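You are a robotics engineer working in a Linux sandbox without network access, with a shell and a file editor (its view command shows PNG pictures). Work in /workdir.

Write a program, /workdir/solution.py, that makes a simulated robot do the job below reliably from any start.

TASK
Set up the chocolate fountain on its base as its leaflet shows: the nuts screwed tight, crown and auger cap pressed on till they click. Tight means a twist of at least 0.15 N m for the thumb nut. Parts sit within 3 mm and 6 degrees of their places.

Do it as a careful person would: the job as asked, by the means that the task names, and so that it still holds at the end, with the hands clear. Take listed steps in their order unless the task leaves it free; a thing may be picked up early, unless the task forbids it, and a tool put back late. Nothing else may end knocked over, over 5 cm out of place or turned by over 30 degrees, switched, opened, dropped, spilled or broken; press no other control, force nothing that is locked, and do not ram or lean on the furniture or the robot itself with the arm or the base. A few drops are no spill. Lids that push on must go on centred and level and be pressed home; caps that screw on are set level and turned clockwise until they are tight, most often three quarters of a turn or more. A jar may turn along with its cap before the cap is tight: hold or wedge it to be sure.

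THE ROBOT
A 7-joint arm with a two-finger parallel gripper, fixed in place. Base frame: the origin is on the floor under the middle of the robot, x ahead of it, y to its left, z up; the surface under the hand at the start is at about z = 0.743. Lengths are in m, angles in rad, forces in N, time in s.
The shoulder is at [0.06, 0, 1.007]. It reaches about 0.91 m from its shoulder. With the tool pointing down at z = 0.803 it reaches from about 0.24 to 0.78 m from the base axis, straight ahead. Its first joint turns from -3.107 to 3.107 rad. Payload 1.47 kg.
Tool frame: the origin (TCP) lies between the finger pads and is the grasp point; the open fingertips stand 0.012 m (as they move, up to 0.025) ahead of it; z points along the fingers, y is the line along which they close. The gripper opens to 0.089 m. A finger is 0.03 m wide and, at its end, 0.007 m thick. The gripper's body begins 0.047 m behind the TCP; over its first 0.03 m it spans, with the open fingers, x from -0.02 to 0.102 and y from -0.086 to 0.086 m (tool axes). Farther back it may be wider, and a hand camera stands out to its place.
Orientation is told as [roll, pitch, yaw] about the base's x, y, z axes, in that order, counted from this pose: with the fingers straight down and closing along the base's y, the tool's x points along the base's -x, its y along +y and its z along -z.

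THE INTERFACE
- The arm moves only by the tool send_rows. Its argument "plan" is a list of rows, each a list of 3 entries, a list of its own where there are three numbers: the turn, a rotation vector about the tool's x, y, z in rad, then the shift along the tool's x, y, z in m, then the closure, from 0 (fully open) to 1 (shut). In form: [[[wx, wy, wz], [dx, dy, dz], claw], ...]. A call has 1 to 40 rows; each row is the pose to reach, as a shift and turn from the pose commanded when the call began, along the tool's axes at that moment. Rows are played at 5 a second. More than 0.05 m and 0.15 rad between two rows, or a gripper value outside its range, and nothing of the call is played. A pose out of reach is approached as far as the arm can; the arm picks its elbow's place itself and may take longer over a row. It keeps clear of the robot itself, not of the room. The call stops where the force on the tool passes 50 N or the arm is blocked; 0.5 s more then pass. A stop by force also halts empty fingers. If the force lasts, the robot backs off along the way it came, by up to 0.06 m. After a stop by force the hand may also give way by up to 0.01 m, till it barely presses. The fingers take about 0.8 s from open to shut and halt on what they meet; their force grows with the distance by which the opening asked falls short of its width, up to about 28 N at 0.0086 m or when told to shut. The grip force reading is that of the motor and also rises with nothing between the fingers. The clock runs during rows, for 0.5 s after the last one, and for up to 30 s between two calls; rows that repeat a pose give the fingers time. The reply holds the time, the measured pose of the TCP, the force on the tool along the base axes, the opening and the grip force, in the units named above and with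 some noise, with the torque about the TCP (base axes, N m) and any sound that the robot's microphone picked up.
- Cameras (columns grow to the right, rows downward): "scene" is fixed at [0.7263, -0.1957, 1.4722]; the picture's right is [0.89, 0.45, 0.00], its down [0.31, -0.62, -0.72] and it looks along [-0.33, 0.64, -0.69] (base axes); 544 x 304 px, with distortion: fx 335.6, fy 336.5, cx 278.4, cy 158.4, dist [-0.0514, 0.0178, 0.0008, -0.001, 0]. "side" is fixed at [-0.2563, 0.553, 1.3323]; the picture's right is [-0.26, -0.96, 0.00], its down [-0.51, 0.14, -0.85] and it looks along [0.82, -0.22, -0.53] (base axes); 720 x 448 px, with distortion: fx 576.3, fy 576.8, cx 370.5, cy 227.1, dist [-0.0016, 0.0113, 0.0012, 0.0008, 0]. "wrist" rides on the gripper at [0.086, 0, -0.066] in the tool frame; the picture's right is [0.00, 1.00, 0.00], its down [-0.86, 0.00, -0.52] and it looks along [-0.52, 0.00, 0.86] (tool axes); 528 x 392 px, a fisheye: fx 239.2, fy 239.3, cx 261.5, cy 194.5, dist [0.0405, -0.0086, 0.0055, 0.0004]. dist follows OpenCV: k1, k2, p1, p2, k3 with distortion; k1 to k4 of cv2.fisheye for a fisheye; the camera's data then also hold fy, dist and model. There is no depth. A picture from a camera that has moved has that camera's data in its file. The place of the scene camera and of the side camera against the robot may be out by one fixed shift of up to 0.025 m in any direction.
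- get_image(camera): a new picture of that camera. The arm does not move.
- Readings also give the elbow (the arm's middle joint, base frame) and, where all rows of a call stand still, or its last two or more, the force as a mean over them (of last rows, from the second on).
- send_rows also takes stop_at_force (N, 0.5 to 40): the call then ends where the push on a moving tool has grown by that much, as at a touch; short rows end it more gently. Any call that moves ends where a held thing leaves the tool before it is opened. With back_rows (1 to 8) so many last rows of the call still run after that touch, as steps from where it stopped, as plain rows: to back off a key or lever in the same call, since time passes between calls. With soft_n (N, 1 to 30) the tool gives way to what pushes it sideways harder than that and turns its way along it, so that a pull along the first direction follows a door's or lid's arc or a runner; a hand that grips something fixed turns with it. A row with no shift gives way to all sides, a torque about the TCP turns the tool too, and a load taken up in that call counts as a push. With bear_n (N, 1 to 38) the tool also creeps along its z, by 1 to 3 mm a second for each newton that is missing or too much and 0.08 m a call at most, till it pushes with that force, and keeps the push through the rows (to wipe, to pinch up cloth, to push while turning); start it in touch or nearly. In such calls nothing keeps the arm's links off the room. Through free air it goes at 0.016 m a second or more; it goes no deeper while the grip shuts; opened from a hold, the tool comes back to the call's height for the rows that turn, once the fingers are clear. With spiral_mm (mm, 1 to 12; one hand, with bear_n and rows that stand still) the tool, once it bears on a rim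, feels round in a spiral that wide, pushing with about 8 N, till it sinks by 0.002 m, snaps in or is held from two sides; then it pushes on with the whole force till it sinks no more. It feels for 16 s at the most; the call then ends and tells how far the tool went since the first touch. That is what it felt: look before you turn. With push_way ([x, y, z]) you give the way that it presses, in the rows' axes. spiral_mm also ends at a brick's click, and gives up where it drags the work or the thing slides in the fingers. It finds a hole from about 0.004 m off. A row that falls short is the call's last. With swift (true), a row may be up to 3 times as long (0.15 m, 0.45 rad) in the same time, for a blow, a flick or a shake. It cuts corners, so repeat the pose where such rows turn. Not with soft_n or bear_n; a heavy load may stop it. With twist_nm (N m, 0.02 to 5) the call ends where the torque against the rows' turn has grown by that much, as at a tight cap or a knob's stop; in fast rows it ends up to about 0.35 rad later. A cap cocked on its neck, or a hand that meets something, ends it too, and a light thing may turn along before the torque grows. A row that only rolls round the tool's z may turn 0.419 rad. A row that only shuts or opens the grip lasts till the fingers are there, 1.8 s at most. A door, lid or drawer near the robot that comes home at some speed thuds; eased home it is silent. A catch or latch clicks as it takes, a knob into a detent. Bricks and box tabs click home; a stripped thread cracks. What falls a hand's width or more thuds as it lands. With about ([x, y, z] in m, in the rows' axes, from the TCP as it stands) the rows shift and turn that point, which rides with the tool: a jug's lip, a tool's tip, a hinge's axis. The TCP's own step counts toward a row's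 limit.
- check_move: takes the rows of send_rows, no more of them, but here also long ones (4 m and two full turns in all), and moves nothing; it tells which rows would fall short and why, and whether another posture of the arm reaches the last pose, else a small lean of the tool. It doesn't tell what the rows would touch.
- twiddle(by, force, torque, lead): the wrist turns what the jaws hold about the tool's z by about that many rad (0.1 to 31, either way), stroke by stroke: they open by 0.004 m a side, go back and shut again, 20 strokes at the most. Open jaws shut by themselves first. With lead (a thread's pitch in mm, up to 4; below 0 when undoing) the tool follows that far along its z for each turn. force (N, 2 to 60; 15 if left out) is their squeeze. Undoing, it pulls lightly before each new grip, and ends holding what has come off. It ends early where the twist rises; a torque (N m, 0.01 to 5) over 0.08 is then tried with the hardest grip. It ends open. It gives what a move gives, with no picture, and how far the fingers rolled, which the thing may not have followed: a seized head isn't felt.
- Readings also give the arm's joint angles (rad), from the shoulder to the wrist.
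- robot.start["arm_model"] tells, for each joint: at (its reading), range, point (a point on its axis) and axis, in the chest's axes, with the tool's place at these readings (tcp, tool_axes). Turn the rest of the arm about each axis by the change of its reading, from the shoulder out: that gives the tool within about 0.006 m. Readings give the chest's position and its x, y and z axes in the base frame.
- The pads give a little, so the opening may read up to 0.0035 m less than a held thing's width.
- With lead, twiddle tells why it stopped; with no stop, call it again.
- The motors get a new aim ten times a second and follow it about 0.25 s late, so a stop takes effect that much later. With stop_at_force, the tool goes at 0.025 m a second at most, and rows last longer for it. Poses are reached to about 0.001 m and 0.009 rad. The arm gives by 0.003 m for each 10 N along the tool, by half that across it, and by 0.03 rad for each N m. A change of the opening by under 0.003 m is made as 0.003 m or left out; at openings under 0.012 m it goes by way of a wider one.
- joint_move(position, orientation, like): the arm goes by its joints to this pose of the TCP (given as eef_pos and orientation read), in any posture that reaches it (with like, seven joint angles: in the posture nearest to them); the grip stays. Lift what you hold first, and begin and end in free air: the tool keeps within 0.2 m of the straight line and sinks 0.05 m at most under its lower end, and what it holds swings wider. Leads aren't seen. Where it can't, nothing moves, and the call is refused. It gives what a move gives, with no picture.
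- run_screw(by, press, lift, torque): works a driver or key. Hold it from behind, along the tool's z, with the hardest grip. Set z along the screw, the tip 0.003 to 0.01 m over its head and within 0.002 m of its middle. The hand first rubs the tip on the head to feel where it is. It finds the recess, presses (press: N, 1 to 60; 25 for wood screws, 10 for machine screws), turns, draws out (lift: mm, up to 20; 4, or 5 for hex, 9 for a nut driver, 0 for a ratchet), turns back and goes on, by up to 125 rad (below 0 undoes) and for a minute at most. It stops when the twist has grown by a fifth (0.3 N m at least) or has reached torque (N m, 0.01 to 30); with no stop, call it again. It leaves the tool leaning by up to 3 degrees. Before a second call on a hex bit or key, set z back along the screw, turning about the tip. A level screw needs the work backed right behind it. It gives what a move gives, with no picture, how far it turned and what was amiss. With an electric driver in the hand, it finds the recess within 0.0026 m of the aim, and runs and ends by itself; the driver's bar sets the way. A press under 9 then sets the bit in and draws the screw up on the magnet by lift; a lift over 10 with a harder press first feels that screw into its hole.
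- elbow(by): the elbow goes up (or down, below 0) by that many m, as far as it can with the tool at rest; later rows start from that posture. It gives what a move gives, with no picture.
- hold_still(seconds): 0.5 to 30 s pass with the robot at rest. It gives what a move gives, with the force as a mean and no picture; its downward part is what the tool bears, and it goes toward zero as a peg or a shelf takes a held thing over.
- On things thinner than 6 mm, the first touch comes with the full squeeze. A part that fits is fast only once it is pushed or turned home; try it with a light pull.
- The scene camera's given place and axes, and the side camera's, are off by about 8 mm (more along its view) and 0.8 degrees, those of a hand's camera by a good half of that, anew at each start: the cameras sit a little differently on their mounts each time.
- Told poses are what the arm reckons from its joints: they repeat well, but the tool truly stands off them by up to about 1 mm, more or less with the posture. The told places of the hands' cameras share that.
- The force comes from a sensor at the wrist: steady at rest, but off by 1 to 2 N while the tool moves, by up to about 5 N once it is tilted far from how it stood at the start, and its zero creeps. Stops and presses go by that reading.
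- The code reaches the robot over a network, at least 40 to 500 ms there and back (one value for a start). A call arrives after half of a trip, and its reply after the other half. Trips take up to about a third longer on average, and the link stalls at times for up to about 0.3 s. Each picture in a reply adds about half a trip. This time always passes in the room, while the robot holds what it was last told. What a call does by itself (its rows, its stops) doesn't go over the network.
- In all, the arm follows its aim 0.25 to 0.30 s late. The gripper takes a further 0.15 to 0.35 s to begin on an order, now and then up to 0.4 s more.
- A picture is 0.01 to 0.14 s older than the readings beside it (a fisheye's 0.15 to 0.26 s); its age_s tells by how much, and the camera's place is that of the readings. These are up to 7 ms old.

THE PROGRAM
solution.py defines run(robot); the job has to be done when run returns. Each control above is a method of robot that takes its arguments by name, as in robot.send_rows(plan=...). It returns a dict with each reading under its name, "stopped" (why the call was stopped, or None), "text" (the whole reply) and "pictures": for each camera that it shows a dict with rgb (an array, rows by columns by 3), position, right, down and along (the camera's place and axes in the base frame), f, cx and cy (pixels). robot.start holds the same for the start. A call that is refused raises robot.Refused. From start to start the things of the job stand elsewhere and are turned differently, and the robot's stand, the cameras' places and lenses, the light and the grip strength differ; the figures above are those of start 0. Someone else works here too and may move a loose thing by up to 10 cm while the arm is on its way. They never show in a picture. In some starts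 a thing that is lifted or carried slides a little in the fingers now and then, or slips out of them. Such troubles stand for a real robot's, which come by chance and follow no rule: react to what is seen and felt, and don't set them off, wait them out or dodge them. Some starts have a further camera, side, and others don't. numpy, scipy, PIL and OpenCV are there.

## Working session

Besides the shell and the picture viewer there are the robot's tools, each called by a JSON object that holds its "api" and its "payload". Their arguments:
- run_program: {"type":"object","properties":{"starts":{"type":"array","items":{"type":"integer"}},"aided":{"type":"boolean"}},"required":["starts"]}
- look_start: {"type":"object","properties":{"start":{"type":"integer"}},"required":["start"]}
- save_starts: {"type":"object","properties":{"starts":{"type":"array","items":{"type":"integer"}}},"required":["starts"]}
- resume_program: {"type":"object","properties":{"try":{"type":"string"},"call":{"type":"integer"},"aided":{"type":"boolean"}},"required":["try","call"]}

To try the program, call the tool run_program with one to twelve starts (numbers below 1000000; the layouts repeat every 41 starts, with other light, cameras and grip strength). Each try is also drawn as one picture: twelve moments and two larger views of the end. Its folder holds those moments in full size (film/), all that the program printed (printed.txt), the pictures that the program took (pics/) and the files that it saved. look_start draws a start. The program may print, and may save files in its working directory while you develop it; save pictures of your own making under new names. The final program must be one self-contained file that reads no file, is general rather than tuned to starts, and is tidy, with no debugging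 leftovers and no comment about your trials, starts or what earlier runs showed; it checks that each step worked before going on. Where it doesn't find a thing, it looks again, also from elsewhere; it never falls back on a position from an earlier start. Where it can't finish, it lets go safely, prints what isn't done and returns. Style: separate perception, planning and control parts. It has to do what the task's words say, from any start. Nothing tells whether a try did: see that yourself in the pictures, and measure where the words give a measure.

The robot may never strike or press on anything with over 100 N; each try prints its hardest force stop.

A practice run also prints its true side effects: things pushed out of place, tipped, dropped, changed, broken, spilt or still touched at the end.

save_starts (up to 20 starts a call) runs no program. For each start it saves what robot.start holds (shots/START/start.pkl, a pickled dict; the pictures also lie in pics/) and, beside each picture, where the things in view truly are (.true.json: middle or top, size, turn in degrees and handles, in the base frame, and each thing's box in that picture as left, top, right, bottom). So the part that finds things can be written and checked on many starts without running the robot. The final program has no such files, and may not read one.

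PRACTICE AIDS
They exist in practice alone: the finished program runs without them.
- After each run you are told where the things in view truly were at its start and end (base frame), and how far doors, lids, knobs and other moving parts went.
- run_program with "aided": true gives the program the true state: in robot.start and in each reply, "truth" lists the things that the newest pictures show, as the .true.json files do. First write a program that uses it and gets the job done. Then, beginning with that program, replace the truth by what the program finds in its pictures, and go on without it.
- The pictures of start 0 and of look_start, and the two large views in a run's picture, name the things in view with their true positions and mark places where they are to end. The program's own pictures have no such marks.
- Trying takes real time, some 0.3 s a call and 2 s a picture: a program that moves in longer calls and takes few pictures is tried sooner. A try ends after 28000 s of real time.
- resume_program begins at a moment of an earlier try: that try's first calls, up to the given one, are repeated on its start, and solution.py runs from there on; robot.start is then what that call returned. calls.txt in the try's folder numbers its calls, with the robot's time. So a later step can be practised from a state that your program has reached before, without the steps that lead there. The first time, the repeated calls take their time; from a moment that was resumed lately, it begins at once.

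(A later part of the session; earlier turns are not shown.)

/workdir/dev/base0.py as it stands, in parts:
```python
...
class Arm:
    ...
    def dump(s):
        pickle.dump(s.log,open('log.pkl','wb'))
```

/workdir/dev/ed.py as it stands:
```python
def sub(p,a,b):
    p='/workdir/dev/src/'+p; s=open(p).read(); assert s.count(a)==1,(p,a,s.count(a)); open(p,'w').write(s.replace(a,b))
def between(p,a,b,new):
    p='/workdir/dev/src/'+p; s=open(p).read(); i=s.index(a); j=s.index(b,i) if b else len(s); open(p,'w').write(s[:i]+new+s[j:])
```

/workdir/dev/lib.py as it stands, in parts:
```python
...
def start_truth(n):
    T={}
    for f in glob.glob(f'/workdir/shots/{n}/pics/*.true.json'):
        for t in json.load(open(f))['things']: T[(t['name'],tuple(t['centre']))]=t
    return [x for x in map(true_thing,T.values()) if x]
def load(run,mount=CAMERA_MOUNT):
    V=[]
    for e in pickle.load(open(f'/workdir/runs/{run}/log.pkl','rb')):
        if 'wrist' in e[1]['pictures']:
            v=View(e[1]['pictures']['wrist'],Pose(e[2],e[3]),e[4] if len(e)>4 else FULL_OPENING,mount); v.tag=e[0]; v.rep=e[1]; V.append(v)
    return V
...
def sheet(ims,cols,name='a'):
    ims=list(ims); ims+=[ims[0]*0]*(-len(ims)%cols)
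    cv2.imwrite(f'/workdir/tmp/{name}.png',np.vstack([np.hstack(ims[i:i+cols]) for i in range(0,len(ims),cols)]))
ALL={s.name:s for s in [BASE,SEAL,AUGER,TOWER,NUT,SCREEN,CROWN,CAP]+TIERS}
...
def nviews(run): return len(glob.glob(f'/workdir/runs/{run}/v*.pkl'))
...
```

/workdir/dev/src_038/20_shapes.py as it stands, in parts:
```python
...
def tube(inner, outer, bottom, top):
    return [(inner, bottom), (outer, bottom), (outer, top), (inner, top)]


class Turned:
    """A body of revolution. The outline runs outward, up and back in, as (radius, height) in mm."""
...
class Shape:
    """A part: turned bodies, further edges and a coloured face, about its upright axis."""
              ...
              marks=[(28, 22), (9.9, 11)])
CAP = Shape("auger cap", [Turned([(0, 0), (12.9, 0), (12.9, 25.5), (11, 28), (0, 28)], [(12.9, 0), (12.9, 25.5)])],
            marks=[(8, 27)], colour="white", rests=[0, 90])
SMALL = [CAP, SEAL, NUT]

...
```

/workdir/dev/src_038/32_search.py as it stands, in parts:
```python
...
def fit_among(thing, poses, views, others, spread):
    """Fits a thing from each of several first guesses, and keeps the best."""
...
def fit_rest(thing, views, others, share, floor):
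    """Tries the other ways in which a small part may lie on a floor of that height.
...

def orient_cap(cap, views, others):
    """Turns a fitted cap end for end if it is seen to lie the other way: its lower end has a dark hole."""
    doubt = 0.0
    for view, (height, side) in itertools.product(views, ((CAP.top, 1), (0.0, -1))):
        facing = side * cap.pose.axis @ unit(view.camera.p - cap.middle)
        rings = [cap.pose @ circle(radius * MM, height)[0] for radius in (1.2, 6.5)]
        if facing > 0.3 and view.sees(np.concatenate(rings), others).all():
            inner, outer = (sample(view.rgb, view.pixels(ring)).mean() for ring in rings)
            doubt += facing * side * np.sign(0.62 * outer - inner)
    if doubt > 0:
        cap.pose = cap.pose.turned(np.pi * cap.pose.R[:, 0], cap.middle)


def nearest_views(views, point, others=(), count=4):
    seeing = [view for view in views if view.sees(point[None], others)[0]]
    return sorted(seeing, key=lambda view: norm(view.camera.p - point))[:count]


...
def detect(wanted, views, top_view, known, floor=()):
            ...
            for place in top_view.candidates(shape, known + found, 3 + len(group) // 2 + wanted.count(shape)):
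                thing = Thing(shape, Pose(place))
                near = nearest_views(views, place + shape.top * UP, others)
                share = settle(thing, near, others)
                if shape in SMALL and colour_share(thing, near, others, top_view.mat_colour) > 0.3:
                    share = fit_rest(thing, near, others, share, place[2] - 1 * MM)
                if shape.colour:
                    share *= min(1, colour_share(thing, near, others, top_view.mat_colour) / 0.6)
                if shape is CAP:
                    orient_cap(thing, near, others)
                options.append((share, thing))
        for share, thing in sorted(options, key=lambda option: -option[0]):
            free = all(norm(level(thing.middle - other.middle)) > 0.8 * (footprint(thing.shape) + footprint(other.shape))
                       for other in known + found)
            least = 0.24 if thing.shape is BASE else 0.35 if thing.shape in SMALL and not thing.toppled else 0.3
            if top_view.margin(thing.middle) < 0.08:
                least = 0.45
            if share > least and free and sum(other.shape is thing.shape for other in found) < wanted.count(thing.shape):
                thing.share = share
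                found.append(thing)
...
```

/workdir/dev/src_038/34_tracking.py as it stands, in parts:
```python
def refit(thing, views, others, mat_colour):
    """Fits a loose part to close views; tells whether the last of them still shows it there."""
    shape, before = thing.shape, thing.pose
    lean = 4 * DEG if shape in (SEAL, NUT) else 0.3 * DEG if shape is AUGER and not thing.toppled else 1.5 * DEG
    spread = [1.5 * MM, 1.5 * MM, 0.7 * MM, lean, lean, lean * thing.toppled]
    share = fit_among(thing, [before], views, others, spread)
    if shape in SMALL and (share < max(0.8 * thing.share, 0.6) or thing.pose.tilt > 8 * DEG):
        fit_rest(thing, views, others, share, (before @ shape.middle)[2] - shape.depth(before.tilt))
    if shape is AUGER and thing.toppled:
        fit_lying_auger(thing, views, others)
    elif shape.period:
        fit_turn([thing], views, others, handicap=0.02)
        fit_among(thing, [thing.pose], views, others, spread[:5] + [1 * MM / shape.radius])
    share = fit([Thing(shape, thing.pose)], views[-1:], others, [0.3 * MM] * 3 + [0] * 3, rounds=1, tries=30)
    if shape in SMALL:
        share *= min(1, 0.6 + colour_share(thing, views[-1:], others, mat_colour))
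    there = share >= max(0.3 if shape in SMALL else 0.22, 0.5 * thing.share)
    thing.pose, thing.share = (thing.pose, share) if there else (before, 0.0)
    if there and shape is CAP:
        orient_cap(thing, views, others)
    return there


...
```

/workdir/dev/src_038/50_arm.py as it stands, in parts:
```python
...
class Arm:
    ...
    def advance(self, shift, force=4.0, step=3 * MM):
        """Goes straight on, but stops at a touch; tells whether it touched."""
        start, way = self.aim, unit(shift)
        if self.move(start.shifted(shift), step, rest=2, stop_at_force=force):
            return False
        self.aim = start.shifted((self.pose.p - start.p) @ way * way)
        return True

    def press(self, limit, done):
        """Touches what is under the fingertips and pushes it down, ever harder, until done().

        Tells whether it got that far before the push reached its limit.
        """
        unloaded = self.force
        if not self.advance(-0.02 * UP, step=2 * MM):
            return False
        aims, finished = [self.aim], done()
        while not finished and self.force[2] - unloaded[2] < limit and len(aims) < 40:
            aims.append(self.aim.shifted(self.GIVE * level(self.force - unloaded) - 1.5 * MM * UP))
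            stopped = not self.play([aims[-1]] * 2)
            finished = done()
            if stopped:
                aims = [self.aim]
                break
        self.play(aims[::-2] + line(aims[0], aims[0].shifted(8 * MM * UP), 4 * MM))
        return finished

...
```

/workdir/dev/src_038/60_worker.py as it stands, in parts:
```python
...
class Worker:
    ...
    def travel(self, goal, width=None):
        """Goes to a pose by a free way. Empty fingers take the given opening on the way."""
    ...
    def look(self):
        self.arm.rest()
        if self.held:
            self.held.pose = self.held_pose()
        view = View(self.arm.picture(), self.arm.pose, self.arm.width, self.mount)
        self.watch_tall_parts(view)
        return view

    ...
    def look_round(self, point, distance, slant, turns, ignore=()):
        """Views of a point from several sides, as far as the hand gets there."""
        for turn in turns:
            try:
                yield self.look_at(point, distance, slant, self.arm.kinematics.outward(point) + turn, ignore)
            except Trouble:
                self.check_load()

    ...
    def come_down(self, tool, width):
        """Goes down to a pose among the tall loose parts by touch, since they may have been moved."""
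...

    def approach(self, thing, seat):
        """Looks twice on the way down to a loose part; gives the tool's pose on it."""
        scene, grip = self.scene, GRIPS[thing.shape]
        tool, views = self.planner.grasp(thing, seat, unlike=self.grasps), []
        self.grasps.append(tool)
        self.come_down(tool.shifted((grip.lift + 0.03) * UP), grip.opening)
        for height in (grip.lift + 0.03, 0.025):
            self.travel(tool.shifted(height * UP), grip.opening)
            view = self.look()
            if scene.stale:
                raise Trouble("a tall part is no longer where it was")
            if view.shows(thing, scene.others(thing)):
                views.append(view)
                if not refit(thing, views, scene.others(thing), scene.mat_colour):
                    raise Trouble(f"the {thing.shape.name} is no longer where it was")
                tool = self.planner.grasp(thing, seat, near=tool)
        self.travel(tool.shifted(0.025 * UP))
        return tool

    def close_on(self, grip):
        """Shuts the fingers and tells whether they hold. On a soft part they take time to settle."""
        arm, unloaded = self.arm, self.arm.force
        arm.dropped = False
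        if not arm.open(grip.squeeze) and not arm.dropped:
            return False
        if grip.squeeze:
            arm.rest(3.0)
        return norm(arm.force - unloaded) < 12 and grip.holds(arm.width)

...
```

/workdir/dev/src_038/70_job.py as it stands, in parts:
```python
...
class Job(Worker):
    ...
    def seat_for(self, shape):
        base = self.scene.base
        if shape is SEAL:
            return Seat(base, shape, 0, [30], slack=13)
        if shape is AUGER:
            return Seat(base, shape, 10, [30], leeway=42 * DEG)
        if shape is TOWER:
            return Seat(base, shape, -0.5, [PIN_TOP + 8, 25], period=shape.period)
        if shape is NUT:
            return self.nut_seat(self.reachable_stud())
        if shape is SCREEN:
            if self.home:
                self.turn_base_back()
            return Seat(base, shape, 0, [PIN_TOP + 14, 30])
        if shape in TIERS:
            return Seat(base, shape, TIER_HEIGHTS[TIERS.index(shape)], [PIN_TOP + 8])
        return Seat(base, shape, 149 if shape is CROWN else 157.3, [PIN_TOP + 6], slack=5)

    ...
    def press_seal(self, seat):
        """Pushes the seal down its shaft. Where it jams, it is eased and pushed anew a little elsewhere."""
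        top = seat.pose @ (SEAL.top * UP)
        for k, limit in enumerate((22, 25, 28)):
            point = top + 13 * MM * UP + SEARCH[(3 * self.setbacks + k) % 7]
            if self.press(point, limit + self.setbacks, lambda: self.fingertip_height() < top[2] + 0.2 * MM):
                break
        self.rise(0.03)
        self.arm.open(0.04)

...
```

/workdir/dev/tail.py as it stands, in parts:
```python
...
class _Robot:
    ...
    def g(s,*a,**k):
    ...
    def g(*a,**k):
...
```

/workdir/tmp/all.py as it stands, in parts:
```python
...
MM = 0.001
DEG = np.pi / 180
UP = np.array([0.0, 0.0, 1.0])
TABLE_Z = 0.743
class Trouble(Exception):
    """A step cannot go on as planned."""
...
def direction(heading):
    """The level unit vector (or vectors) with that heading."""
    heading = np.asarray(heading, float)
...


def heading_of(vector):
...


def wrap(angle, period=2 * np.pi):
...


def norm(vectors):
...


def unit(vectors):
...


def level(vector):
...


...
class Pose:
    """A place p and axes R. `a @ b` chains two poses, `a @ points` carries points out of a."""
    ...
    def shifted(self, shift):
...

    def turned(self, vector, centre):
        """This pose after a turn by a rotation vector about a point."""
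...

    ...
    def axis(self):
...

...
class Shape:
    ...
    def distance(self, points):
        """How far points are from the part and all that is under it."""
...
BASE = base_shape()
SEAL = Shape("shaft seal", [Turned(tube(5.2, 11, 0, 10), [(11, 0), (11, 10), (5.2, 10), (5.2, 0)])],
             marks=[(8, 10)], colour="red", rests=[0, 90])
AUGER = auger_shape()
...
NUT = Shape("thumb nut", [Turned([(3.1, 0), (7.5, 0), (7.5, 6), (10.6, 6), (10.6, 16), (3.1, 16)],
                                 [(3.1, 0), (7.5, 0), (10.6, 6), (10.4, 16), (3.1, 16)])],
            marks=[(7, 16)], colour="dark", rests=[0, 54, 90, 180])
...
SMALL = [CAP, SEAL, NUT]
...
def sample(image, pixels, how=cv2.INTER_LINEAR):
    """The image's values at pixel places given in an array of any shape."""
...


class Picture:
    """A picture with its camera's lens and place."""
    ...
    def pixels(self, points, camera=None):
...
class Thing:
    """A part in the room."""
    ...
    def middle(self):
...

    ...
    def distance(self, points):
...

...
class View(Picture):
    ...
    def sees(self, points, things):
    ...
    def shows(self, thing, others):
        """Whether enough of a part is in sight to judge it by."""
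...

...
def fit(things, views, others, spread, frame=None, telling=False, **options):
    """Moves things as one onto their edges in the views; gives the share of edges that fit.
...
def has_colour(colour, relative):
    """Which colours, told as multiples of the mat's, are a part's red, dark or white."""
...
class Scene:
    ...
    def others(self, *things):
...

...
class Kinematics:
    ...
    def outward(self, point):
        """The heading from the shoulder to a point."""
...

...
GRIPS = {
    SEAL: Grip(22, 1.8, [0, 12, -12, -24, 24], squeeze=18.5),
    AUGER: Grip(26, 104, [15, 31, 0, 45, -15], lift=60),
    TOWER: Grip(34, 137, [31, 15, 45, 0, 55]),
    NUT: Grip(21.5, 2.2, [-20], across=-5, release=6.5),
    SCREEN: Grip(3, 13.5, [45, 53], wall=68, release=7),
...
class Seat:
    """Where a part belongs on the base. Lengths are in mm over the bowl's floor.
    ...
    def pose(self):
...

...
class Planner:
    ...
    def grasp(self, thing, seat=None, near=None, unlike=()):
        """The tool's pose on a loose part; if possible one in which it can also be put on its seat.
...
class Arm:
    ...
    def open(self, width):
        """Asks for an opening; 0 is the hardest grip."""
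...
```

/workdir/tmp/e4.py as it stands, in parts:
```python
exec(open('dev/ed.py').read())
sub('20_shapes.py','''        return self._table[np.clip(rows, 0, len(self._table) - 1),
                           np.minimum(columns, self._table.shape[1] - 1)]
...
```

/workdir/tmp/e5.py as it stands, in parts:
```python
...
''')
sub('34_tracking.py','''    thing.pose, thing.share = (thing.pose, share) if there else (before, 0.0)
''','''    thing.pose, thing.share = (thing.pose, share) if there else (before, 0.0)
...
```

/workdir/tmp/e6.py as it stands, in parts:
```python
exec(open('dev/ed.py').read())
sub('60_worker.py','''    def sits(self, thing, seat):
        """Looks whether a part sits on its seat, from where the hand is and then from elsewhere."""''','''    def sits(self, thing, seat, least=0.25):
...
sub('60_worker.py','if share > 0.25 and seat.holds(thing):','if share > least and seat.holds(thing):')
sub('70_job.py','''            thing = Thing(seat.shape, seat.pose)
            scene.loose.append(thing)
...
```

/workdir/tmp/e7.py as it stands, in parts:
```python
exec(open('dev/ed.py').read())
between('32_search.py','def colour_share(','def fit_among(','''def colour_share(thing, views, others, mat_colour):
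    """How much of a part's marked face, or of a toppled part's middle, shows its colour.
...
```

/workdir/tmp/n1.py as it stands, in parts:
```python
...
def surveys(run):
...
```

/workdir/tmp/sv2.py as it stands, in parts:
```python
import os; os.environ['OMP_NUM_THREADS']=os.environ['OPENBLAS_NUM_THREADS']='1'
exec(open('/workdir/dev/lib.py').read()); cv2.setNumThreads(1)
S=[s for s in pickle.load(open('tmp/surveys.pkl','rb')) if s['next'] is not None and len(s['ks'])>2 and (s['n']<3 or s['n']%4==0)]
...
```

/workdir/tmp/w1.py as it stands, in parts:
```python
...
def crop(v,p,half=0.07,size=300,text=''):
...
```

View /workdir/tmp/a.png

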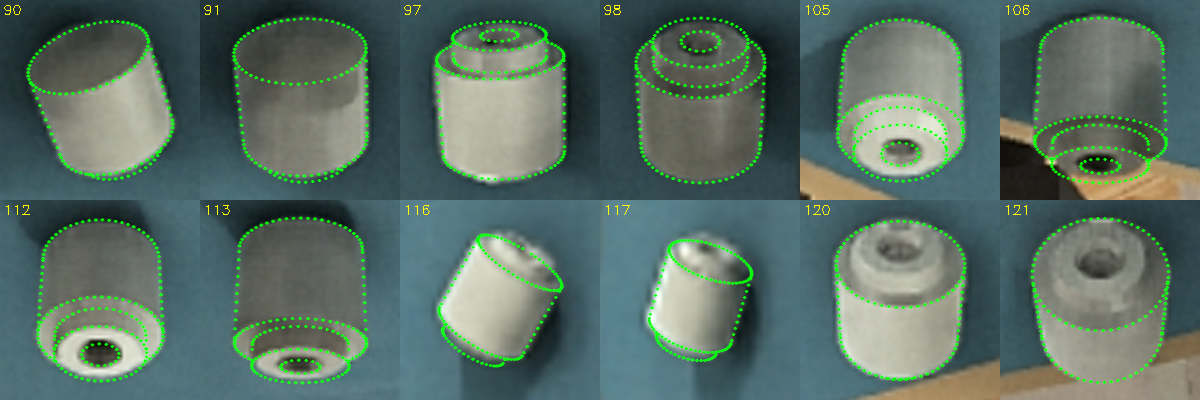

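```bash
cd /workdir && cat dev/ed.py && cat > tmp/e1.py <<'E'
exec(open('dev/ed.py').read())
sub('20_shapes.py','''CAP = Shape("auger cap", [Turned([(0, 0), (12.9, 0), (12.9, 25.5), (11, 28), (0, 28)], [(12.9, 0), (12.9, 25.5)])],
            marks=[(8, 27)], colour="white", rests=[0, 90])
''','''CAP = Shape("auger cap", [Turned([(0, 0), (8.5, 0), (8.5, 4.2), (12.9, 4.2), (12.9, 25.2), (7, 27.2), (0, 28)],
                                 [(4.3, 0), (8.5, 0), (12.9, 4.2), (12.9, 25.2)])],
            marks=[(8, 27)], colour="white", rests=[0, 90, 180])
CAP_BOSS = Shape("cap's boss", [Turned(tube(0, 8.5, 0, 1), [(4.3, 0), (8.5, 0)])])
''')
between('32_search.py','def orient_cap','def nearest_views','''def orient_cap(cap, views, others):
    """Turns a fitted cap end for end if it is seen to lie the other way: one end has a boss with a hole."""
    def evidence(pose):
        facing = [view for view in views if pose.axis @ unit(pose.p - view.camera.p) > 0.35]
        share = fit([Thing(CAP_BOSS, pose)], facing, others, [0.6 * MM] * 3 + [0] * 3, rounds=1, tries=100)
        return share - 0.25 * bool(facing)

    reversed_ = cap.pose.turned(np.pi * cap.pose.R[:, 0], cap.pose @ (14.7 * MM * UP))
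    if evidence(reversed_) > evidence(cap.pose):
        cap.pose = reversed_


''')
E
python3 tmp/e1.py; cat > tmp/s8.py <<'E'
exec(open('/workdir/tmp/s4.py').read().split("if __name"+"__==")[0])
def ev(pose,views):
    facing=[v for v in views if pose.axis@unit(pose.p-v.camera.p)>.35]
    return round(fit([Thing(CAP_BOSS,pose)],facing,[],[.6*MM]*3+[0]*3,rounds=1,tries=100),2) if facing else None
def flip(p): return p.turned(np.pi*p.R[:,0],p@(14.7*MM*UP))
run='039_start82'
S=[s for s in pickle.load(open('tmp/surveys.pkl','rb')) if s['run']==run and s['call']>680 and s['next']]
for s in S:
    w=lv(run,s['next']); c=[t for t in w.loose if t.shape is CAP]
    if not c: continue
    c=c[0]; V=nearest_views([lv(run,k) for k in s['ks']],c.middle,w.built); close=[lv(run,k) for k in (s['next'],s['next']+1)]
    sh=fit_rest(c,V,w.built,0,TABLE_Z-MM); print(s['next'],'%.2f'%sh,c.middle*1e3,'t%.0f'%(c.pose.tilt/DEG),c.pose.axis[:2],'survey',ev(c.pose,V),ev(flip(c.pose),V),end=' ')
    orient_cap(c,V,w.built); sh=fit_among(c,[c.pose],V,w.built,[1.5*MM]*3+[4*DEG]*3); print('-> %.2f t%.0f'%(sh,c.pose.tilt/DEG),c.pose.axis[:2],end=' ')
    sh=fit_among(c,[c.pose],close,w.built,[1.5*MM]*3+[4*DEG]*3); print('close %.2f t%.0f'%(sh,c.pose.tilt/DEG),[(ev(c.pose,[v]),ev(flip(c.pose),[v])) for v in close])
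# upright caps
out=[]
for d in sorted(glob.glob('runs/03[019]_start*')):
    run=d[5:]; n=nviews(run)
    if run in('039_start82','039_start92'): continue
    V=[lv(run,k) for k in range(n-8,n)]; k=next((i for i,v in enumerate(V) if v.held and v.held.shape is CAP),None)
    if not k or k<2: continue
    close=V[k-2:k]; c=[t for t in close[-1].loose if t.shape is CAP][0]; t0=c.pose.tilt
    sh=fit_among(c,[c.pose],close,[],[1.5*MM,1.5*MM,.7*MM,1.5*DEG,1.5*DEG,0]); out.append((sh,t0/DEG,c.pose.tilt/DEG,c.pose.p[2]*1e3,ev(flip(c.pose),close[:1]) or 0,ev(flip(c.pose),close[1:]) or 0,ev(flip(c.pose),close) or 0))
out=np.array(out); print(len(out),out.mean(0),out.max(0),out.min(0))
E
python3 tmp/s8.py; cat tmp/sv0.txt tmp/sv1.txt
```

```text
def sub(p,a,b):
    p='/workdir/dev/src/'+p; s=open(p).read(); assert s.count(a)==1,(p,a,s.count(a)); open(p,'w').write(s.replace(a,b))
def between(p,a,b,new):
    p='/workdir/dev/src/'+p; s=open(p).read(); i=s.index(a); j=s.index(b,i) if b else len(s); open(p,'w').write(s[:i]+new+s[j:])
90 0.70 [410.05 359.43 756.41] t86 [ 0.99 -0.1 ] survey None 0.29 -> 0.61 t92 [-1.    0.09] close 0.53 t94 [(np.float64(0.25), None), (np.float64(0.27), None)]
97 0.69 [410.3  359.39 756.2 ] t86 [ 0.99 -0.09] survey None 0.28 -> 0.60 t91 [-1.    0.07] close 0.70 t94 [(None, None), (None, np.float64(0.56))]
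105 0.89 [236.   448.39 756.47] t1 [ 0.01 -0.01] survey None 0.8 -> 0.84 t179 [-0.01  0.  ] close 0.69 t180 [(np.float64(0.59), None), (np.float64(0.67), None)]
112 0.80 [236.22 447.67 757.27] t2 [ 0.03 -0.02] survey None 0.76 -> 0.77 t179 [-0.01 -0.  ] close 0.80 t180 [(np.float64(0.82), None), (np.float64(0.88), None)]
120 0.65 [228.11 445.04 756.54] t90 [-0.94 -0.34] survey None None -> 0.65 t90 [-0.94 -0.34] close 0.70 t90 [(np.float64(0.66), None), (np.float64(0.5), None)]
128 0.83 [230.04 446.66 756.9 ] t2 [ 0.03 -0.01] survey None 0.73 -> 0.79 t178 [-0.03  0.01] close 0.74 t180 [(np.float64(0.7), None), (np.float64(0.72), None)]
135 0.84 [230.43 446.8  756.65] t1 [ 0.02 -0.01] survey None 0.72 -> 0.78 t179 [-0.02  0.  ] close 0.73 t180 [(np.float64(0.66), None), (np.float64(0.65), None)]
143 0.64 [234.28 443.11 756.37] t89 [-0.95 -0.31] survey None None -> 0.64 t89 [-0.95 -0.31] close 0.72 t90 [(np.float64(0.7), None), (np.float64(0.56), None)]
151 0.83 [258.62 428.94 756.09] t1 [ 0.02 -0.01] survey None 0.69 -> 0.77 t178 [-0.03 -0.  ] close 0.73 t180 [(np.float64(0.61), None), (np.float64(0.72), None)]
158 0.89 [258.42 428.88 756.33] t1 [ 0.02 -0.01] survey None 0.65 -> 0.80 t179 [-0.02  0.01] close 0.75 t180 [(np.float64(0.79), None), (np.float64(0.82), None)]
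166 0.62 [230.48 443.9  757.43] t88 [-0.92 -0.39] survey None None -> 0.62 t88 [-0.92 -0.38] close 0.65 t88 [(None, None), (None, None)]
173 0.58 [229.84 444.65 756.23] t89 [-0.93 -0.36] survey None None -> 0.58 t89 [-0.93 -0.36] close 0.70 t90 [(np.float64(0.67), None), (np.float64(0.52), None)]
181 0.82 [229.43 445.37 756.8 ] t1 [0.02 0.  ] survey None 0.75 -> 0.79 t179 [-0.02 -0.  ] close 0.70 t180 [(np.float64(0.76), None), (np.float64(0.62), None)]
188 0.82 [229.12 445.94 756.45] t2 [ 0.03 -0.03] survey None 0.74 -> 0.78 t179 [-0.02  0.02] close 0.71 t180 [(np.float64(0.57), None), (np.float64(0.51), None)]
195 0.81 [229.43 445.74 756.4 ] t1 [ 0.02 -0.01] survey None 0.71 -> 0.76 t179 [-0.02  0.01] close 0.77 t180 [(np.float64(0.7), None), (np.float64(0.78), None)]
203 0.61 [232.54 450.78 757.15] t86 [-0.93 -0.35] survey None None -> 0.61 t86 [-0.93 -0.35] close 0.73 t85 [(None, None), (None, None)]
33 [  0.86   1.51   0.37 743.74   0.03   0.08   0.06] [  0.93   2.5    0.75 744.67   0.07   0.2    0.13] [  0.72   0.59   0.02 742.71   0.     0.02   0.02]
```

```bash
cd /workdir && cat > tmp/e2.py <<'E'
exec(open('dev/ed.py').read())
sub('32_search.py','''        return share - 0.25 * bool(facing)
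''','''        return share - 0.38 * bool(facing)
''')
sub('32_search.py','''        cap.pose = reversed_
''','''        fit_among(cap, [reversed_], views, others, [1 * MM] * 3 + [3 * DEG] * 3)
''')
sub('34_tracking.py','''    if shape is AUGER and thing.toppled:
        fit_lying_auger''','''    if shape is CAP:
        orient_cap(thing, views, others)
    elif shape is AUGER and thing.toppled:
        fit_lying_auger''')
sub('34_tracking.py','''    if there and shape is CAP:
        orient_cap(thing, views, others)
''','')
between('60_worker.py','    def approach(self','    def close_on','''    def sight(self, thing, views, view):
        """Adds a view to those of a loose part, and makes sure that the part is still there."""
        scene = self.scene
        if scene.stale:
            raise Trouble("a tall part is no longer where it was")
        if view.shows(thing, scene.others(thing)):
            views.append(view)
            if not refit(thing, views, scene.others(thing), scene.mat_colour):
                raise Trouble(f"the {thing.shape.name} is no longer where it was")

    def approach(self, thing, seat):
        """Looks twice on the way down to a loose part; gives the tool's pose on it.

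        A toppled part is first looked at from one end, to see which way round it lies.
        """
        grip, views = GRIPS[thing.shape], []
        if thing.toppled:
            turn = wrap(heading_of(thing.pose.axis) - self.arm.kinematics.outward(thing.middle), np.pi)
            for view in self.look_round(thing.middle, 0.2, 45 * DEG, [turn], [thing]):
                self.sight(thing, views, view)
        tool = self.planner.grasp(thing, seat, unlike=self.grasps)
        self.grasps.append(tool)
        self.come_down(tool.shifted((grip.lift + 0.03) * UP), grip.opening)
        for height in (grip.lift + 0.03, 0.025):
            self.travel(tool.shifted(height * UP), grip.opening)
            self.sight(thing, views, self.look())
            tool = self.planner.grasp(thing, seat, near=tool)
        self.travel(tool.shifted(0.025 * UP))
        return tool

''')
sub('70_job.py','return Seat(base, shape, 0, [30], slack=13)','return Seat(base, shape, 0, [30], slack=20.5)')
sub('70_job.py','point = top + 13 * MM * UP','point = top + 16 * MM * UP')
sub('50_arm.py','if not self.advance(-0.02 * UP, step=2 * MM):','if not self.advance(-0.024 * UP, step=2 * MM):')
E
python3 tmp/e2.py; sleep 560; cat tmp/sv0.txt tmp/sv1.txt; python3 -c "
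import pickle
for p in (0,1):
    o=pickle.load(open(f'/workdir/tmp/cands{p}.pkl','rb')); print(len(o),o[-1]['s']['run'])"
```

```text
1161 033_start79
1095 033_start75
```

```bash
cd /workdir && while pgrep -f sv2.py >/dev/null; do sleep 5; done; cat tmp/sv0.txt tmp/sv1.txt; cat > tmp/sv3.py <<'E'
exec(open('/workdir/tmp/s4.py').read().split("if __name"+"__==")[0])
C=sum((pickle.load(open(f'tmp/cands{p}.pkl','rb')) for p in (0,1)),[])
for c in C:
    c['t']=Thing(ALL[c['shape']],Pose(c['p'],c['R'])); c['score']=c['share']*min(1,c['colour']/.6)
if __name__=='__main__':
  for sh in SMALL:
    for where in('mat','bowl'):
        X=[c for c in C if c['shape']==sh.name and c['where']==where]
        T=sorted(c['score'] for c in X if c['logged'] and not c['t'].toppled); TT=sorted(c['score'] for c in X if c['logged'] and c['t'].toppled)
        F=sorted((c['score'] for c in X if not c['logged'] and not c['t'].toppled),reverse=True); FT=sorted((c['score'] for c in X if not c['logged'] and c['t'].toppled),reverse=True)
        print(sh.name,where,'true',len(T),np.array(T[:8]),'toppled',np.array(TT[:10]),'\n    false',np.array(F[:10]),sum(f>.35 for f in F),'toppled',np.array(FT[:10]),sum(f>.3 for f in FT))
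E
python3 tmp/sv3.py
```

```text
218 1708
218 1713
auger cap mat true 208 [0.64 0.64 0.65 0.66 0.66 0.67 0.67 0.67] toppled [0.55 0.58 0.58 0.62] 
    false [0.85 0.83 0.82 0.76 0.76 0.76 0.75 0.75 0.73 0.72] 64 toppled [0.61 0.59 0.56 0.55 0.53 0.52 0.51 0.51 0.5  0.5 ] 173
auger cap bowl true 0 [] toppled [] 
    false [0.43 0.4  0.35 0.31 0.31 0.31 0.31 0.3  0.29 0.29] 2 toppled [0.66 0.56 0.54 0.49 0.47 0.47 0.45 0.45 0.44 0.41] 53
shaft seal mat true 491 [0.15 0.27 0.29 0.55 0.55 0.55 0.65 0.65] toppled [0.43 0.65] 
    false [0.81 0.8  0.8  0.74 0.74 0.74 0.74 0.73 0.73 0.73] 15 toppled [0.34 0.17] 1
shaft seal bowl true 20 [0.38 0.46 0.82 0.82 0.84 0.84 0.84 0.85] toppled [0.4] 
    false [0.84 0.81 0.81 0.74 0.46 0.4  0.38 0.32 0.18] 7 toppled [0.42 0.41 0.36 0.35 0.32 0.32 0.31 0.2 ] 7
thumb nut mat true 451 [0.46 0.48 0.48 0.5  0.51 0.51 0.52 0.53] toppled [0.39 0.42 0.43 0.44 0.49 0.49 0.55 0.59 0.59 0.59] 
    false [0.83 0.82 0.81 0.8  0.8  0.77 0.76 0.76 0.75 0.74] 27 toppled [0.78 0.73 0.67 0.67 0.66 0.6  0.59 0.59 0.57 0.57] 198
thumb nut bowl true 0 [] toppled [0.28] 
    false [0.57 0.54 0.35 0.3  0.3  0.27 0.26 0.25 0.24 0.23] 3 toppled [0.71 0.6  0.51 0.47 0.47 0.47 0.47 0.47 0.46 0.45] 124
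```

```bash
cd /workdir && cat > tmp/sv4.py <<'E'
exec(open('/workdir/tmp/sv3.py').read().split("if __name"+"__==")[0])
def show(X,name='a',cols=12,size=100):
    ims=[]
    for c in X:
        w=lv(c['s']['run'],c['s']['next']); v=lv(c['s']['run'],c['near'][0]); v.camera=v.tool@Pose(*w.d['mount'])
        im=np.clip(crop(v,c['t'].middle,.035,size)*1.25,0,255).astype(np.uint8); cv2.putText(im,'%d %.2f t%.0f'%(c['id'],c['score'],c['t'].pose.tilt/DEG),(1,10),0,.36,(0,255,255)); cv2.putText(im,'m%.0f'%(c['margin']*1e3-120) if c['where']=='mat' else 'bowl',(1,size-3),0,.36,(0,255,255)); ims.append(im)
    sheet(ims,cols,name)
for i,c in enumerate(C): c['id']=i
def uniq(X):
    out=[]
    for c in X:
        if not any(u['s']['run']==c['s']['run'] and norm(u['t'].middle-c['t'].middle)<.012 for u in out): out.append(c)
    return out
if __name__=='__main__':
    X=[c for c in C if c['shape']==NUT.name]
    A=uniq(sorted([c for c in X if c['logged'] and (c['t'].toppled or c['score']<.52)],key=lambda c:-c['score']))[:24]
    B=uniq(sorted([c for c in X if not c['logged']],key=lambda c:-c['score']))[:96-len(A)]
    print(len(A)); show(A+B)
E
python3 tmp/sv4.py
```

```text
13
```

View /workdir/tmp/a.png

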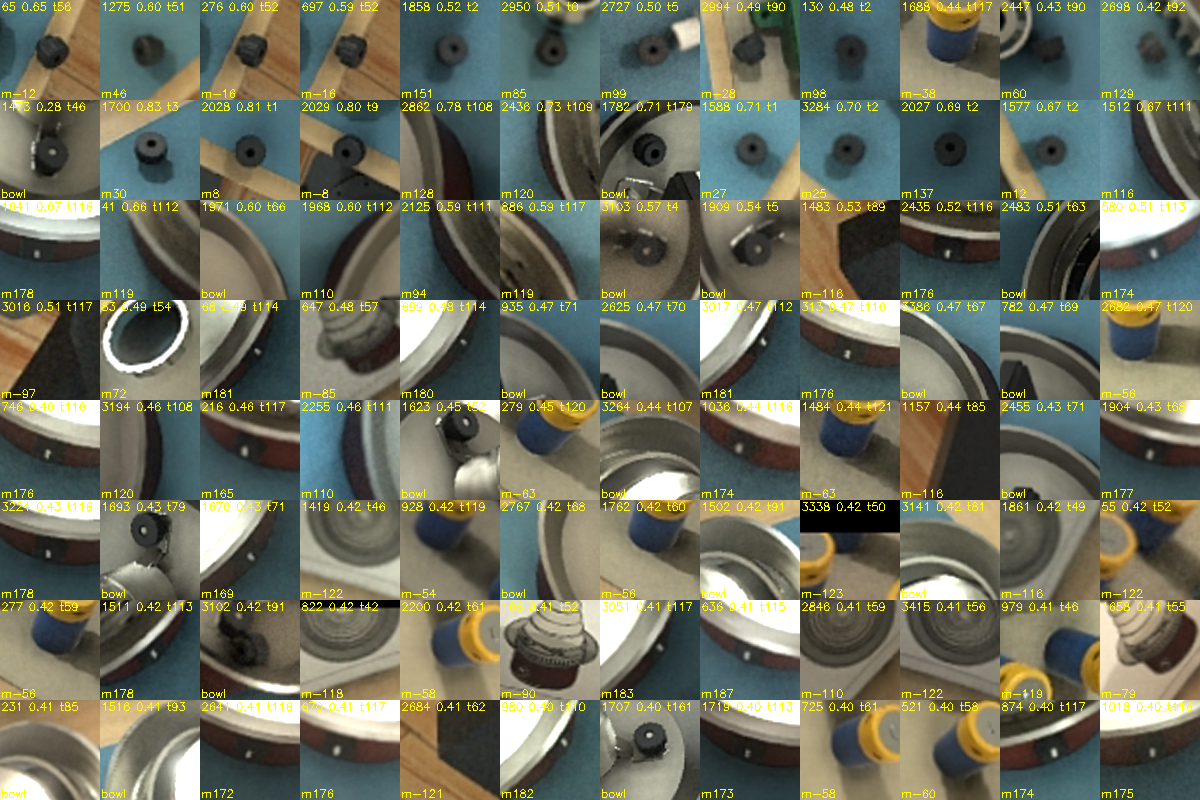

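```bash
cd /workdir && cat > tmp/sv5.py <<'E'
exec(open('/workdir/tmp/sv4.py').read().split("if __name"+"__==")[0])
cache={}
for c in C:
    if c['score']<.25: c['f']=None; continue
    key=(c['s']['run'],c['s']['call'])
    if key not in cache:
        cache.clear(); w=lv(c['s']['run'],c['s']['next']); V={k:lv(c['s']['run'],k) for k in c['s']['ks']}
        for v in V.values(): v.camera=v.tool@Pose(*w.d['mount'])
        cache[key]=(w,V)
    w,V=cache[key]; known=w.built+[t for t in w.loose if t.shape not in SMALL]; t=c['t']; f=[]
    c['clear']=min(float(o.distance(t.middle[None])[0]) for o in w.built); c['mc']=w.d['mat_colour']
    c['nearbase']=norm(level(t.middle-w.built[0].pose.p)); c['dup']=min([norm(level(t.middle-o.middle)) for o in w.things if o.shape in SMALL]+[1])
    for k in c['near']:
        v=V[k]; facing=Pose(t.middle,v.camera.R); ways=direction(np.arange(0,360,15)*DEG)
        rings=[facing@(r*MM*ways) for r in (3,4.5,6,8,14,15,16,18,20,22,24)]
        f.append((np.array([sample(v.rgb,v.pixels(r)) for r in rings]),np.array([v.sees(r,known) for r in rings])))
    c['f']=f
pickle.dump([{k:v for k,v in c.items() if k!='t'} for c in C if c['f']],open('tmp/feat.pkl','wb'))
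for i in(1700,2028,2029,1588,3284,2027,1577,1782,3103,1909,1623,1693,1707,1473): c=C[i]; print(i,c['s']['run'],c['s']['call'],c['s']['wanted'].count('nut'),'dup %.0f'%(c['dup']*1e3),c['t'].middle*1e3)
E
python3 tmp/sv5.py
```

```text
1700 039_start92 588 1 dup 121 [644.95 458.81 751.44]
2028 027_start28 92 3 dup 1000 [ 292.62 -166.51  751.96]
2029 027_start28 92 3 dup 1000 [277.42 -45.59 751.28]
1588 039_start84 273 3 dup 1000 [345.33 165.02 750.83]
3284 039_start84 185 3 dup 1000 [221.62 298.95 750.86]
2027 027_start28 92 3 dup 1000 [421.65 -88.12 751.75]
1577 039_start84 151 3 dup 1000 [258.01 240.14 751.45]
1782 026_start20 351 1 dup 56 [560.44 -39.96 823.68]
3103 035_start215 412 1 dup 47 [661.47 301.56 826.85]
1909 027_start12 247 2 dup 1 [557.66 396.53 826.04]
1623 039_start86 231 2 dup 20 [584.82 -92.76 825.07]
1693 039_start92 417 1 dup 15 [669.91 341.1  825.17]
1707 039_start92 588 1 dup 7 [684.27 334.6  826.92]
1473 035_start221 621 2 dup 6 [604.76 356.64 820.34]
```

```bash
cd /workdir && cat > tmp/sv6.py <<'E'
exec(open('/workdir/dev/lib.py').read())
F=pickle.load(open('tmp/feat.pkl','rb')); RS=[3,4.5,6,8,14,15,16,18,20,22,24]
for c in F: c['t']=Thing(ALL[c['shape']],Pose(c['p'],c['R']))
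def iso(c,ri,ro,ratio,mode='mean'):
    hit=[];per=[]
    for col,seen in c['f']:
        i,o=RS.index(ri),RS.index(ro); ok=seen[i]; inner=col[i]/c['mc']; outer=col[o]/c['mc']; colour=c['t'].shape.colour
        if not ok.any(): continue
        if colour=='dark':
            ref=np.median(col[i][ok][:,1]); h=has_colour('dark',inner)&(inner[:,2]<1.2*inner[:,1])&(col[o][:,1]>ratio*ref)
        elif colour=='white':
            ref=np.median(col[i][ok][:,0]); h=has_colour('white',inner*1.2)&(col[o][:,0]*ratio<ref)
        else: h=has_colour('red',inner)&~has_colour('red',outer)
        hit.append(h[ok]); per.append(h[ok].mean())
    return np.concatenate(hit).mean() if hit else 0
if __name__=='__main__':
    X=[c for c in F if c['shape']==NUT.name]
    real={1700,2028,2029,1588,3284,2027,1577,1782,3103}; skip={1909,1623,1693,1707,1473}
    T=[c for c in X if (c['logged'] and c['score']>.3 and not(c['s']['run']=='039_start92' and c['t'].toppled) or c['id'] in real or (not c['t'].toppled and c['score']>.6)) and c['id'] not in skip]
    ids={c['id'] for c in T}; N=[c for c in X if c['id'] not in ids and c['id'] not in skip and c['dup']>.016]
    print(len(T),len(N))
    for ri,ro,ratio in((6,16,1.2),(6,16,1.35),(6,15,1.2),(6,18,1.2),(6,18,1.35),(4.5,18,1.3),(6,20,1.3),(6,22,1.3)):
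        a=np.array([iso(c,ri,ro,ratio) for c in T]); top=np.array([c['t'].toppled for c in T]); b=np.array([iso(c,ri,ro,ratio) for c in N]); bs=b*np.array([c['share'] for c in N])
        print(ri,ro,ratio,'up',np.sort(a[~top])[:6],'top',np.sort(a[top])[:6],'\n      false',np.sort(b)[::-1][:8],(b>.5).sum(),np.sort(bs)[::-1][:6])
E
python3 tmp/sv6.py
```

```text
489 595
6 16 1.2 up [0.71 0.72 0.73 0.73 0.75 0.75] top [0.85 0.85 0.85 0.86 0.86 0.88] 
      false [1.   1.   1.   1.   1.   1.   1.   0.99] 268 [0.78 0.73 0.67 0.58 0.53 0.5 ]
6 16 1.35 up [0.58 0.61 0.61 0.62 0.62 0.66] top [0.79 0.83 0.83 0.85 0.85 0.85] 
      false [1.   1.   1.   1.   0.99 0.95 0.94 0.94] 176 [0.78 0.73 0.63 0.54 0.5  0.5 ]
6 15 1.2 up [0.69 0.7  0.7  0.71 0.71 0.71] top [0.81 0.81 0.85 0.85 0.85 0.85] 
      false [1.   1.   1.   1.   1.   1.   1.   0.97] 233 [0.78 0.73 0.67 0.54 0.53 0.5 ]
6 18 1.2 up [0.71 0.75 0.75 0.76 0.77 0.78] top [0.85 0.85 0.85 0.85 0.86 0.86] 
      false [1. 1. 1. 1. 1. 1. 1. 1.] 311 [0.78 0.73 0.67 0.58 0.56 0.5 ]
6 18 1.35 up [0.62 0.66 0.67 0.68 0.69 0.69] top [0.79 0.85 0.85 0.85 0.86 0.86] 
      false [1.   1.   1.   1.   1.   1.   1.   0.99] 230 [0.78 0.73 0.67 0.58 0.5  0.5 ]
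4.5 18 1.3 up [0.6  0.6  0.65 0.67 0.67 0.68] top [0.79 0.81 0.85 0.85 0.86 0.86] 
      false [1. 1. 1. 1. 1. 1. 1. 1.] 275 [0.67 0.62 0.59 0.56 0.56 0.53]
6 20 1.3 up [0.72 0.73 0.76 0.76 0.76 0.77] top [0.78 0.85 0.85 0.86 0.86 0.88] 
      false [1. 1. 1. 1. 1. 1. 1. 1.] 295 [0.78 0.73 0.67 0.58 0.56 0.5 ]
6 22 1.3 up [0.73 0.75 0.75 0.77 0.77 0.77] top [0.78 0.83 0.85 0.86 0.86 0.88] 
      false [1. 1. 1. 1. 1. 1. 1. 1.] 317 [0.78 0.73 0.67 0.58 0.56 0.5 ]
```

```bash
cd /workdir && cat > tmp/sv7.py <<'E'
exec(open('/workdir/tmp/sv6.py').read().split("if __name"+"__==")[0])
X=[c for c in F if c['shape']==NUT.name and not c['logged'] and c['where']=='mat' and c['nearbase']<.12 and c['t'].toppled]
print(np.sort([round(c['nearbase']*1e3) for c in X]))
print(np.sort([round(max(seen[2].mean() for col,seen in c['f']),1) for c in X]))
import glob
ims=[]
for n in (0,1,2,3,5,6):
    s=pickle.load(open(f'shots/{n}/start.pkl','rb')); b=[t for t in start_truth(n) if t.shape is BASE][0]
    for cam in('scene','side'):
        if cam in s['pictures']:
            p=Picture(s['pictures'][cam]); c=p.pixels((b.pose.p-.03*UP)[None])[0]; h=.13*p.focus[0]/norm(p.camera.p-b.pose.p); k=150/h
            ims.append(cv2.warpAffine(p.rgb[...,::-1],np.array([[k,0,-(c[0]-h)*k],[0,k,-(c[1]-h)*k]]),(300,300),flags=cv2.INTER_CUBIC))
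sheet(ims[:8],4)
E
python3 tmp/sv7.py
```

```text
[ 62  62  62  62  62  63  63  63  63  63  63  63  63  63  63  63  63  63  63  63  63  63  63  63  63  63  63  63  63  63  63  64  64  64  64  64  64  64  64  64  64  64  64  64  64  64  64  64  64  64  64  64  64  64
  64  64  64  64  64  64  64  64  65  65  65  65  65  65  65  65  65  66  66  67  68  68  68  68  68  68  69  69  69  69  69  69  69  69  69  70  70  71  77 108 108]
[0.3 0.3 0.3 0.3 0.4 0.4 0.4 0.4 0.4 0.4 0.4 0.4 0.4 0.4 0.4 0.4 0.4 0.4 0.4 0.4 0.4 0.4 0.4 0.4 0.4 0.4 0.4 0.4 0.4 0.4 0.4 0.4 0.4 0.4 0.4 0.4 0.4 0.4 0.4 0.4 0.4 0.4 0.4 0.4 0.4 0.5 0.5 0.5 0.5 0.5 0.5 0.5 0.5 0.5
 0.5 0.5 0.5 0.5 0.5 0.5 0.5 0.5 0.5 0.5 0.5 0.5 0.5 0.5 0.5 0.5 0.5 0.5 0.6 0.6 0.6 0.6 0.7 0.7 0.7 0.7 0.7 0.7 0.7 0.7 0.7 0.7 0.7 0.8 0.8 0.8 0.8 0.9 1.  1.  1. ]
```

View /workdir/tmp/a.png

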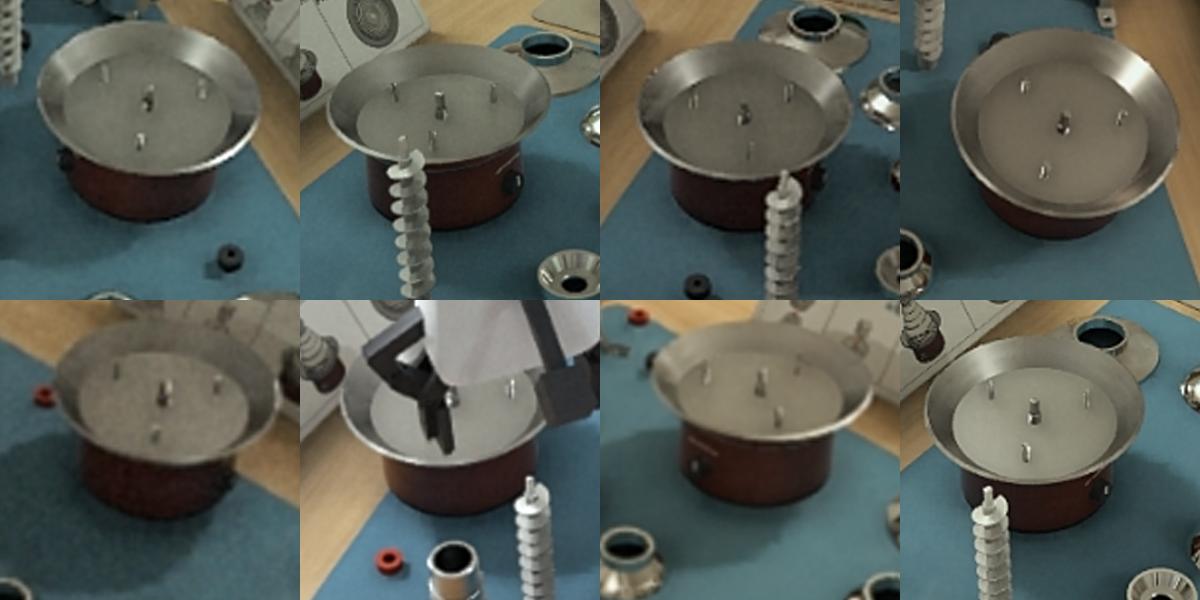

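```bash
cd /workdir && cat > tmp/sv8.py <<'E'
exec(open('/workdir/tmp/sv6.py').read().split("if __name"+"__==")[0])
def possible(c): return c['nearbase']>.0765 if c['where']=='mat' else c['clear']>.004
def rep(T,N,opts):
    top=np.array([c['t'].toppled for c in T]); sT=np.array([c['share'] for c in T]); sN=np.array([c['share'] for c in N])
    for ri,ro,ratio in opts:
        a=np.array([iso(c,ri,ro,ratio) for c in T]); b=np.array([iso(c,ri,ro,ratio) for c in N]); g=lambda x:np.clip((x-.35)/.35,0,1)
        print(ri,ro,ratio,'iso up',np.sort(a[~top])[:4],'top',np.sort(a[top])[:4],'false',np.sort(b)[::-1][:8],(b>.5).sum(),'\n      score up',np.sort((sT*g(a))[~top])[:4],'top',np.sort((sT*g(a))[top])[:4],'false',np.sort(sN*g(b))[::-1][:8],[N[k]['id'] for k in np.argsort(-sN*g(b))[:8]])
if __name__=='__main__':
    X=[c for c in F if c['shape']==NUT.name]
    real={1700,2028,2029,1588,3284,2027,1577,1782,3103}; skip={1909,1707,1473}
    T=[c for c in X if (c['logged'] and c['score']>.3 and not(c['s']['run']=='039_start92' and c['t'].toppled) or c['id'] in real or (not c['t'].toppled and c['score']>.6)) and c['id'] not in skip]
    ids={c['id'] for c in T}; N=[c for c in X if c['id'] not in ids and c['id'] not in skip and c['dup']>.0143 and possible(c)]
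    print(len(T),len(N),'impossible true',[(c['id'],c['clear'],c['nearbase']) for c in T if not possible(c)])
    rep(T,N,((6,16,1.2),(6,16,1.35),(6,16,1.5),(6,18,1.35),(8,16,1.35),(4.5,16,1.35)))
E
python3 tmp/sv8.py; cat > tmp/sv9.py <<'E'
exec(open('/workdir/tmp/sv4.py').read().split("if __name"+"__==")[0])
X=[c for c in C if c['shape']==CAP.name]
A=uniq(sorted([c for c in X if c['logged'] and (c['t'].toppled or c['score']<.66)],key=lambda c:-c['score']))[:6]
B=uniq(sorted([c for c in X if not c['logged']],key=lambda c:-c['score']))[:60-len(A)]
X=[c for c in C if c['shape']==SEAL.name]
A2=uniq(sorted([c for c in X if c['logged'] and (c['t'].toppled or c['score']<.56)],key=lambda c:-c['score']))[:12]
B2=uniq(sorted([c for c in X if not c['logged']],key=lambda c:-c['score']))[:24-len(A2)]
show(A+B+A2+B2)
E
python3 tmp/sv9.py
```

```text
489 293 impossible true [(1782, 0.004, np.float64(0.0559736297104472))]
6 16 1.2 iso up [0.71 0.72 0.73 0.73] top [0.85 0.85 0.85 0.86] false [1.   1.   0.99 0.85 0.83 0.79 0.79 0.79] 102 
      score up [0.46 0.48 0.48 0.5 ] top [0.42 0.43 0.49 0.49] false [0.48 0.47 0.42 0.42 0.42 0.42 0.4  0.4 ] [647, 87, 3338, 55, 3194, 2200, 725, 521]
6 16 1.35 iso up [0.58 0.61 0.61 0.62] top [0.79 0.83 0.83 0.85] false [0.99 0.95 0.89 0.83 0.79 0.79 0.79 0.77] 50 
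      score up [0.43 0.44 0.46 0.48] top [0.42 0.43 0.49 0.49] false [0.47 0.42 0.42 0.42 0.42 0.4  0.4  0.39] [87, 3338, 55, 3194, 2200, 725, 521, 505]
6 16 1.5 iso up [0.47 0.48 0.48 0.49] top [0.62 0.79 0.81 0.81] false [0.93 0.8  0.78 0.75 0.71 0.67 0.67 0.67] 31 
      score up [0.2  0.22 0.26 0.27] top [0.33 0.43 0.49 0.49] false [0.47 0.42 0.42 0.37 0.36 0.36 0.36 0.36] [87, 3338, 3194, 1605, 521, 2097, 2217, 3158]
6 18 1.35 iso up [0.62 0.66 0.67 0.68] top [0.79 0.85 0.85 0.85] false [1.   0.99 0.89 0.83 0.83 0.83 0.83 0.79] 80 
      score up [0.46 0.48 0.48 0.5 ] top [0.42 0.43 0.49 0.49] false [0.48 0.47 0.45 0.42 0.42 0.42 0.4  0.4 ] [647, 87, 3194, 3338, 55, 2200, 725, 521]
8 16 1.35 iso up [0.54 0.6  0.6  0.62] top [0.54 0.7  0.81 0.81] false [0.88 0.8  0.79 0.75 0.71 0.71 0.71 0.71] 32 
      score up [0.32 0.4  0.44 0.47] top [0.23 0.43 0.49 0.49] false [0.43 0.42 0.4  0.4  0.39 0.37 0.37 0.37] [87, 2200, 725, 521, 505, 1605, 2220, 524]
4.5 16 1.35 iso up [0.42 0.47 0.48 0.5 ] top [0.76 0.76 0.8  0.83] false [0.98 0.95 0.83 0.79 0.79 0.79 0.79 0.79] 64 
      score up [0.16 0.25 0.3  0.31] top [0.42 0.43 0.49 0.49] false [0.47 0.46 0.42 0.42 0.42 0.4  0.4  0.39] [87, 3194, 3338, 55, 2200, 725, 521, 505]
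```

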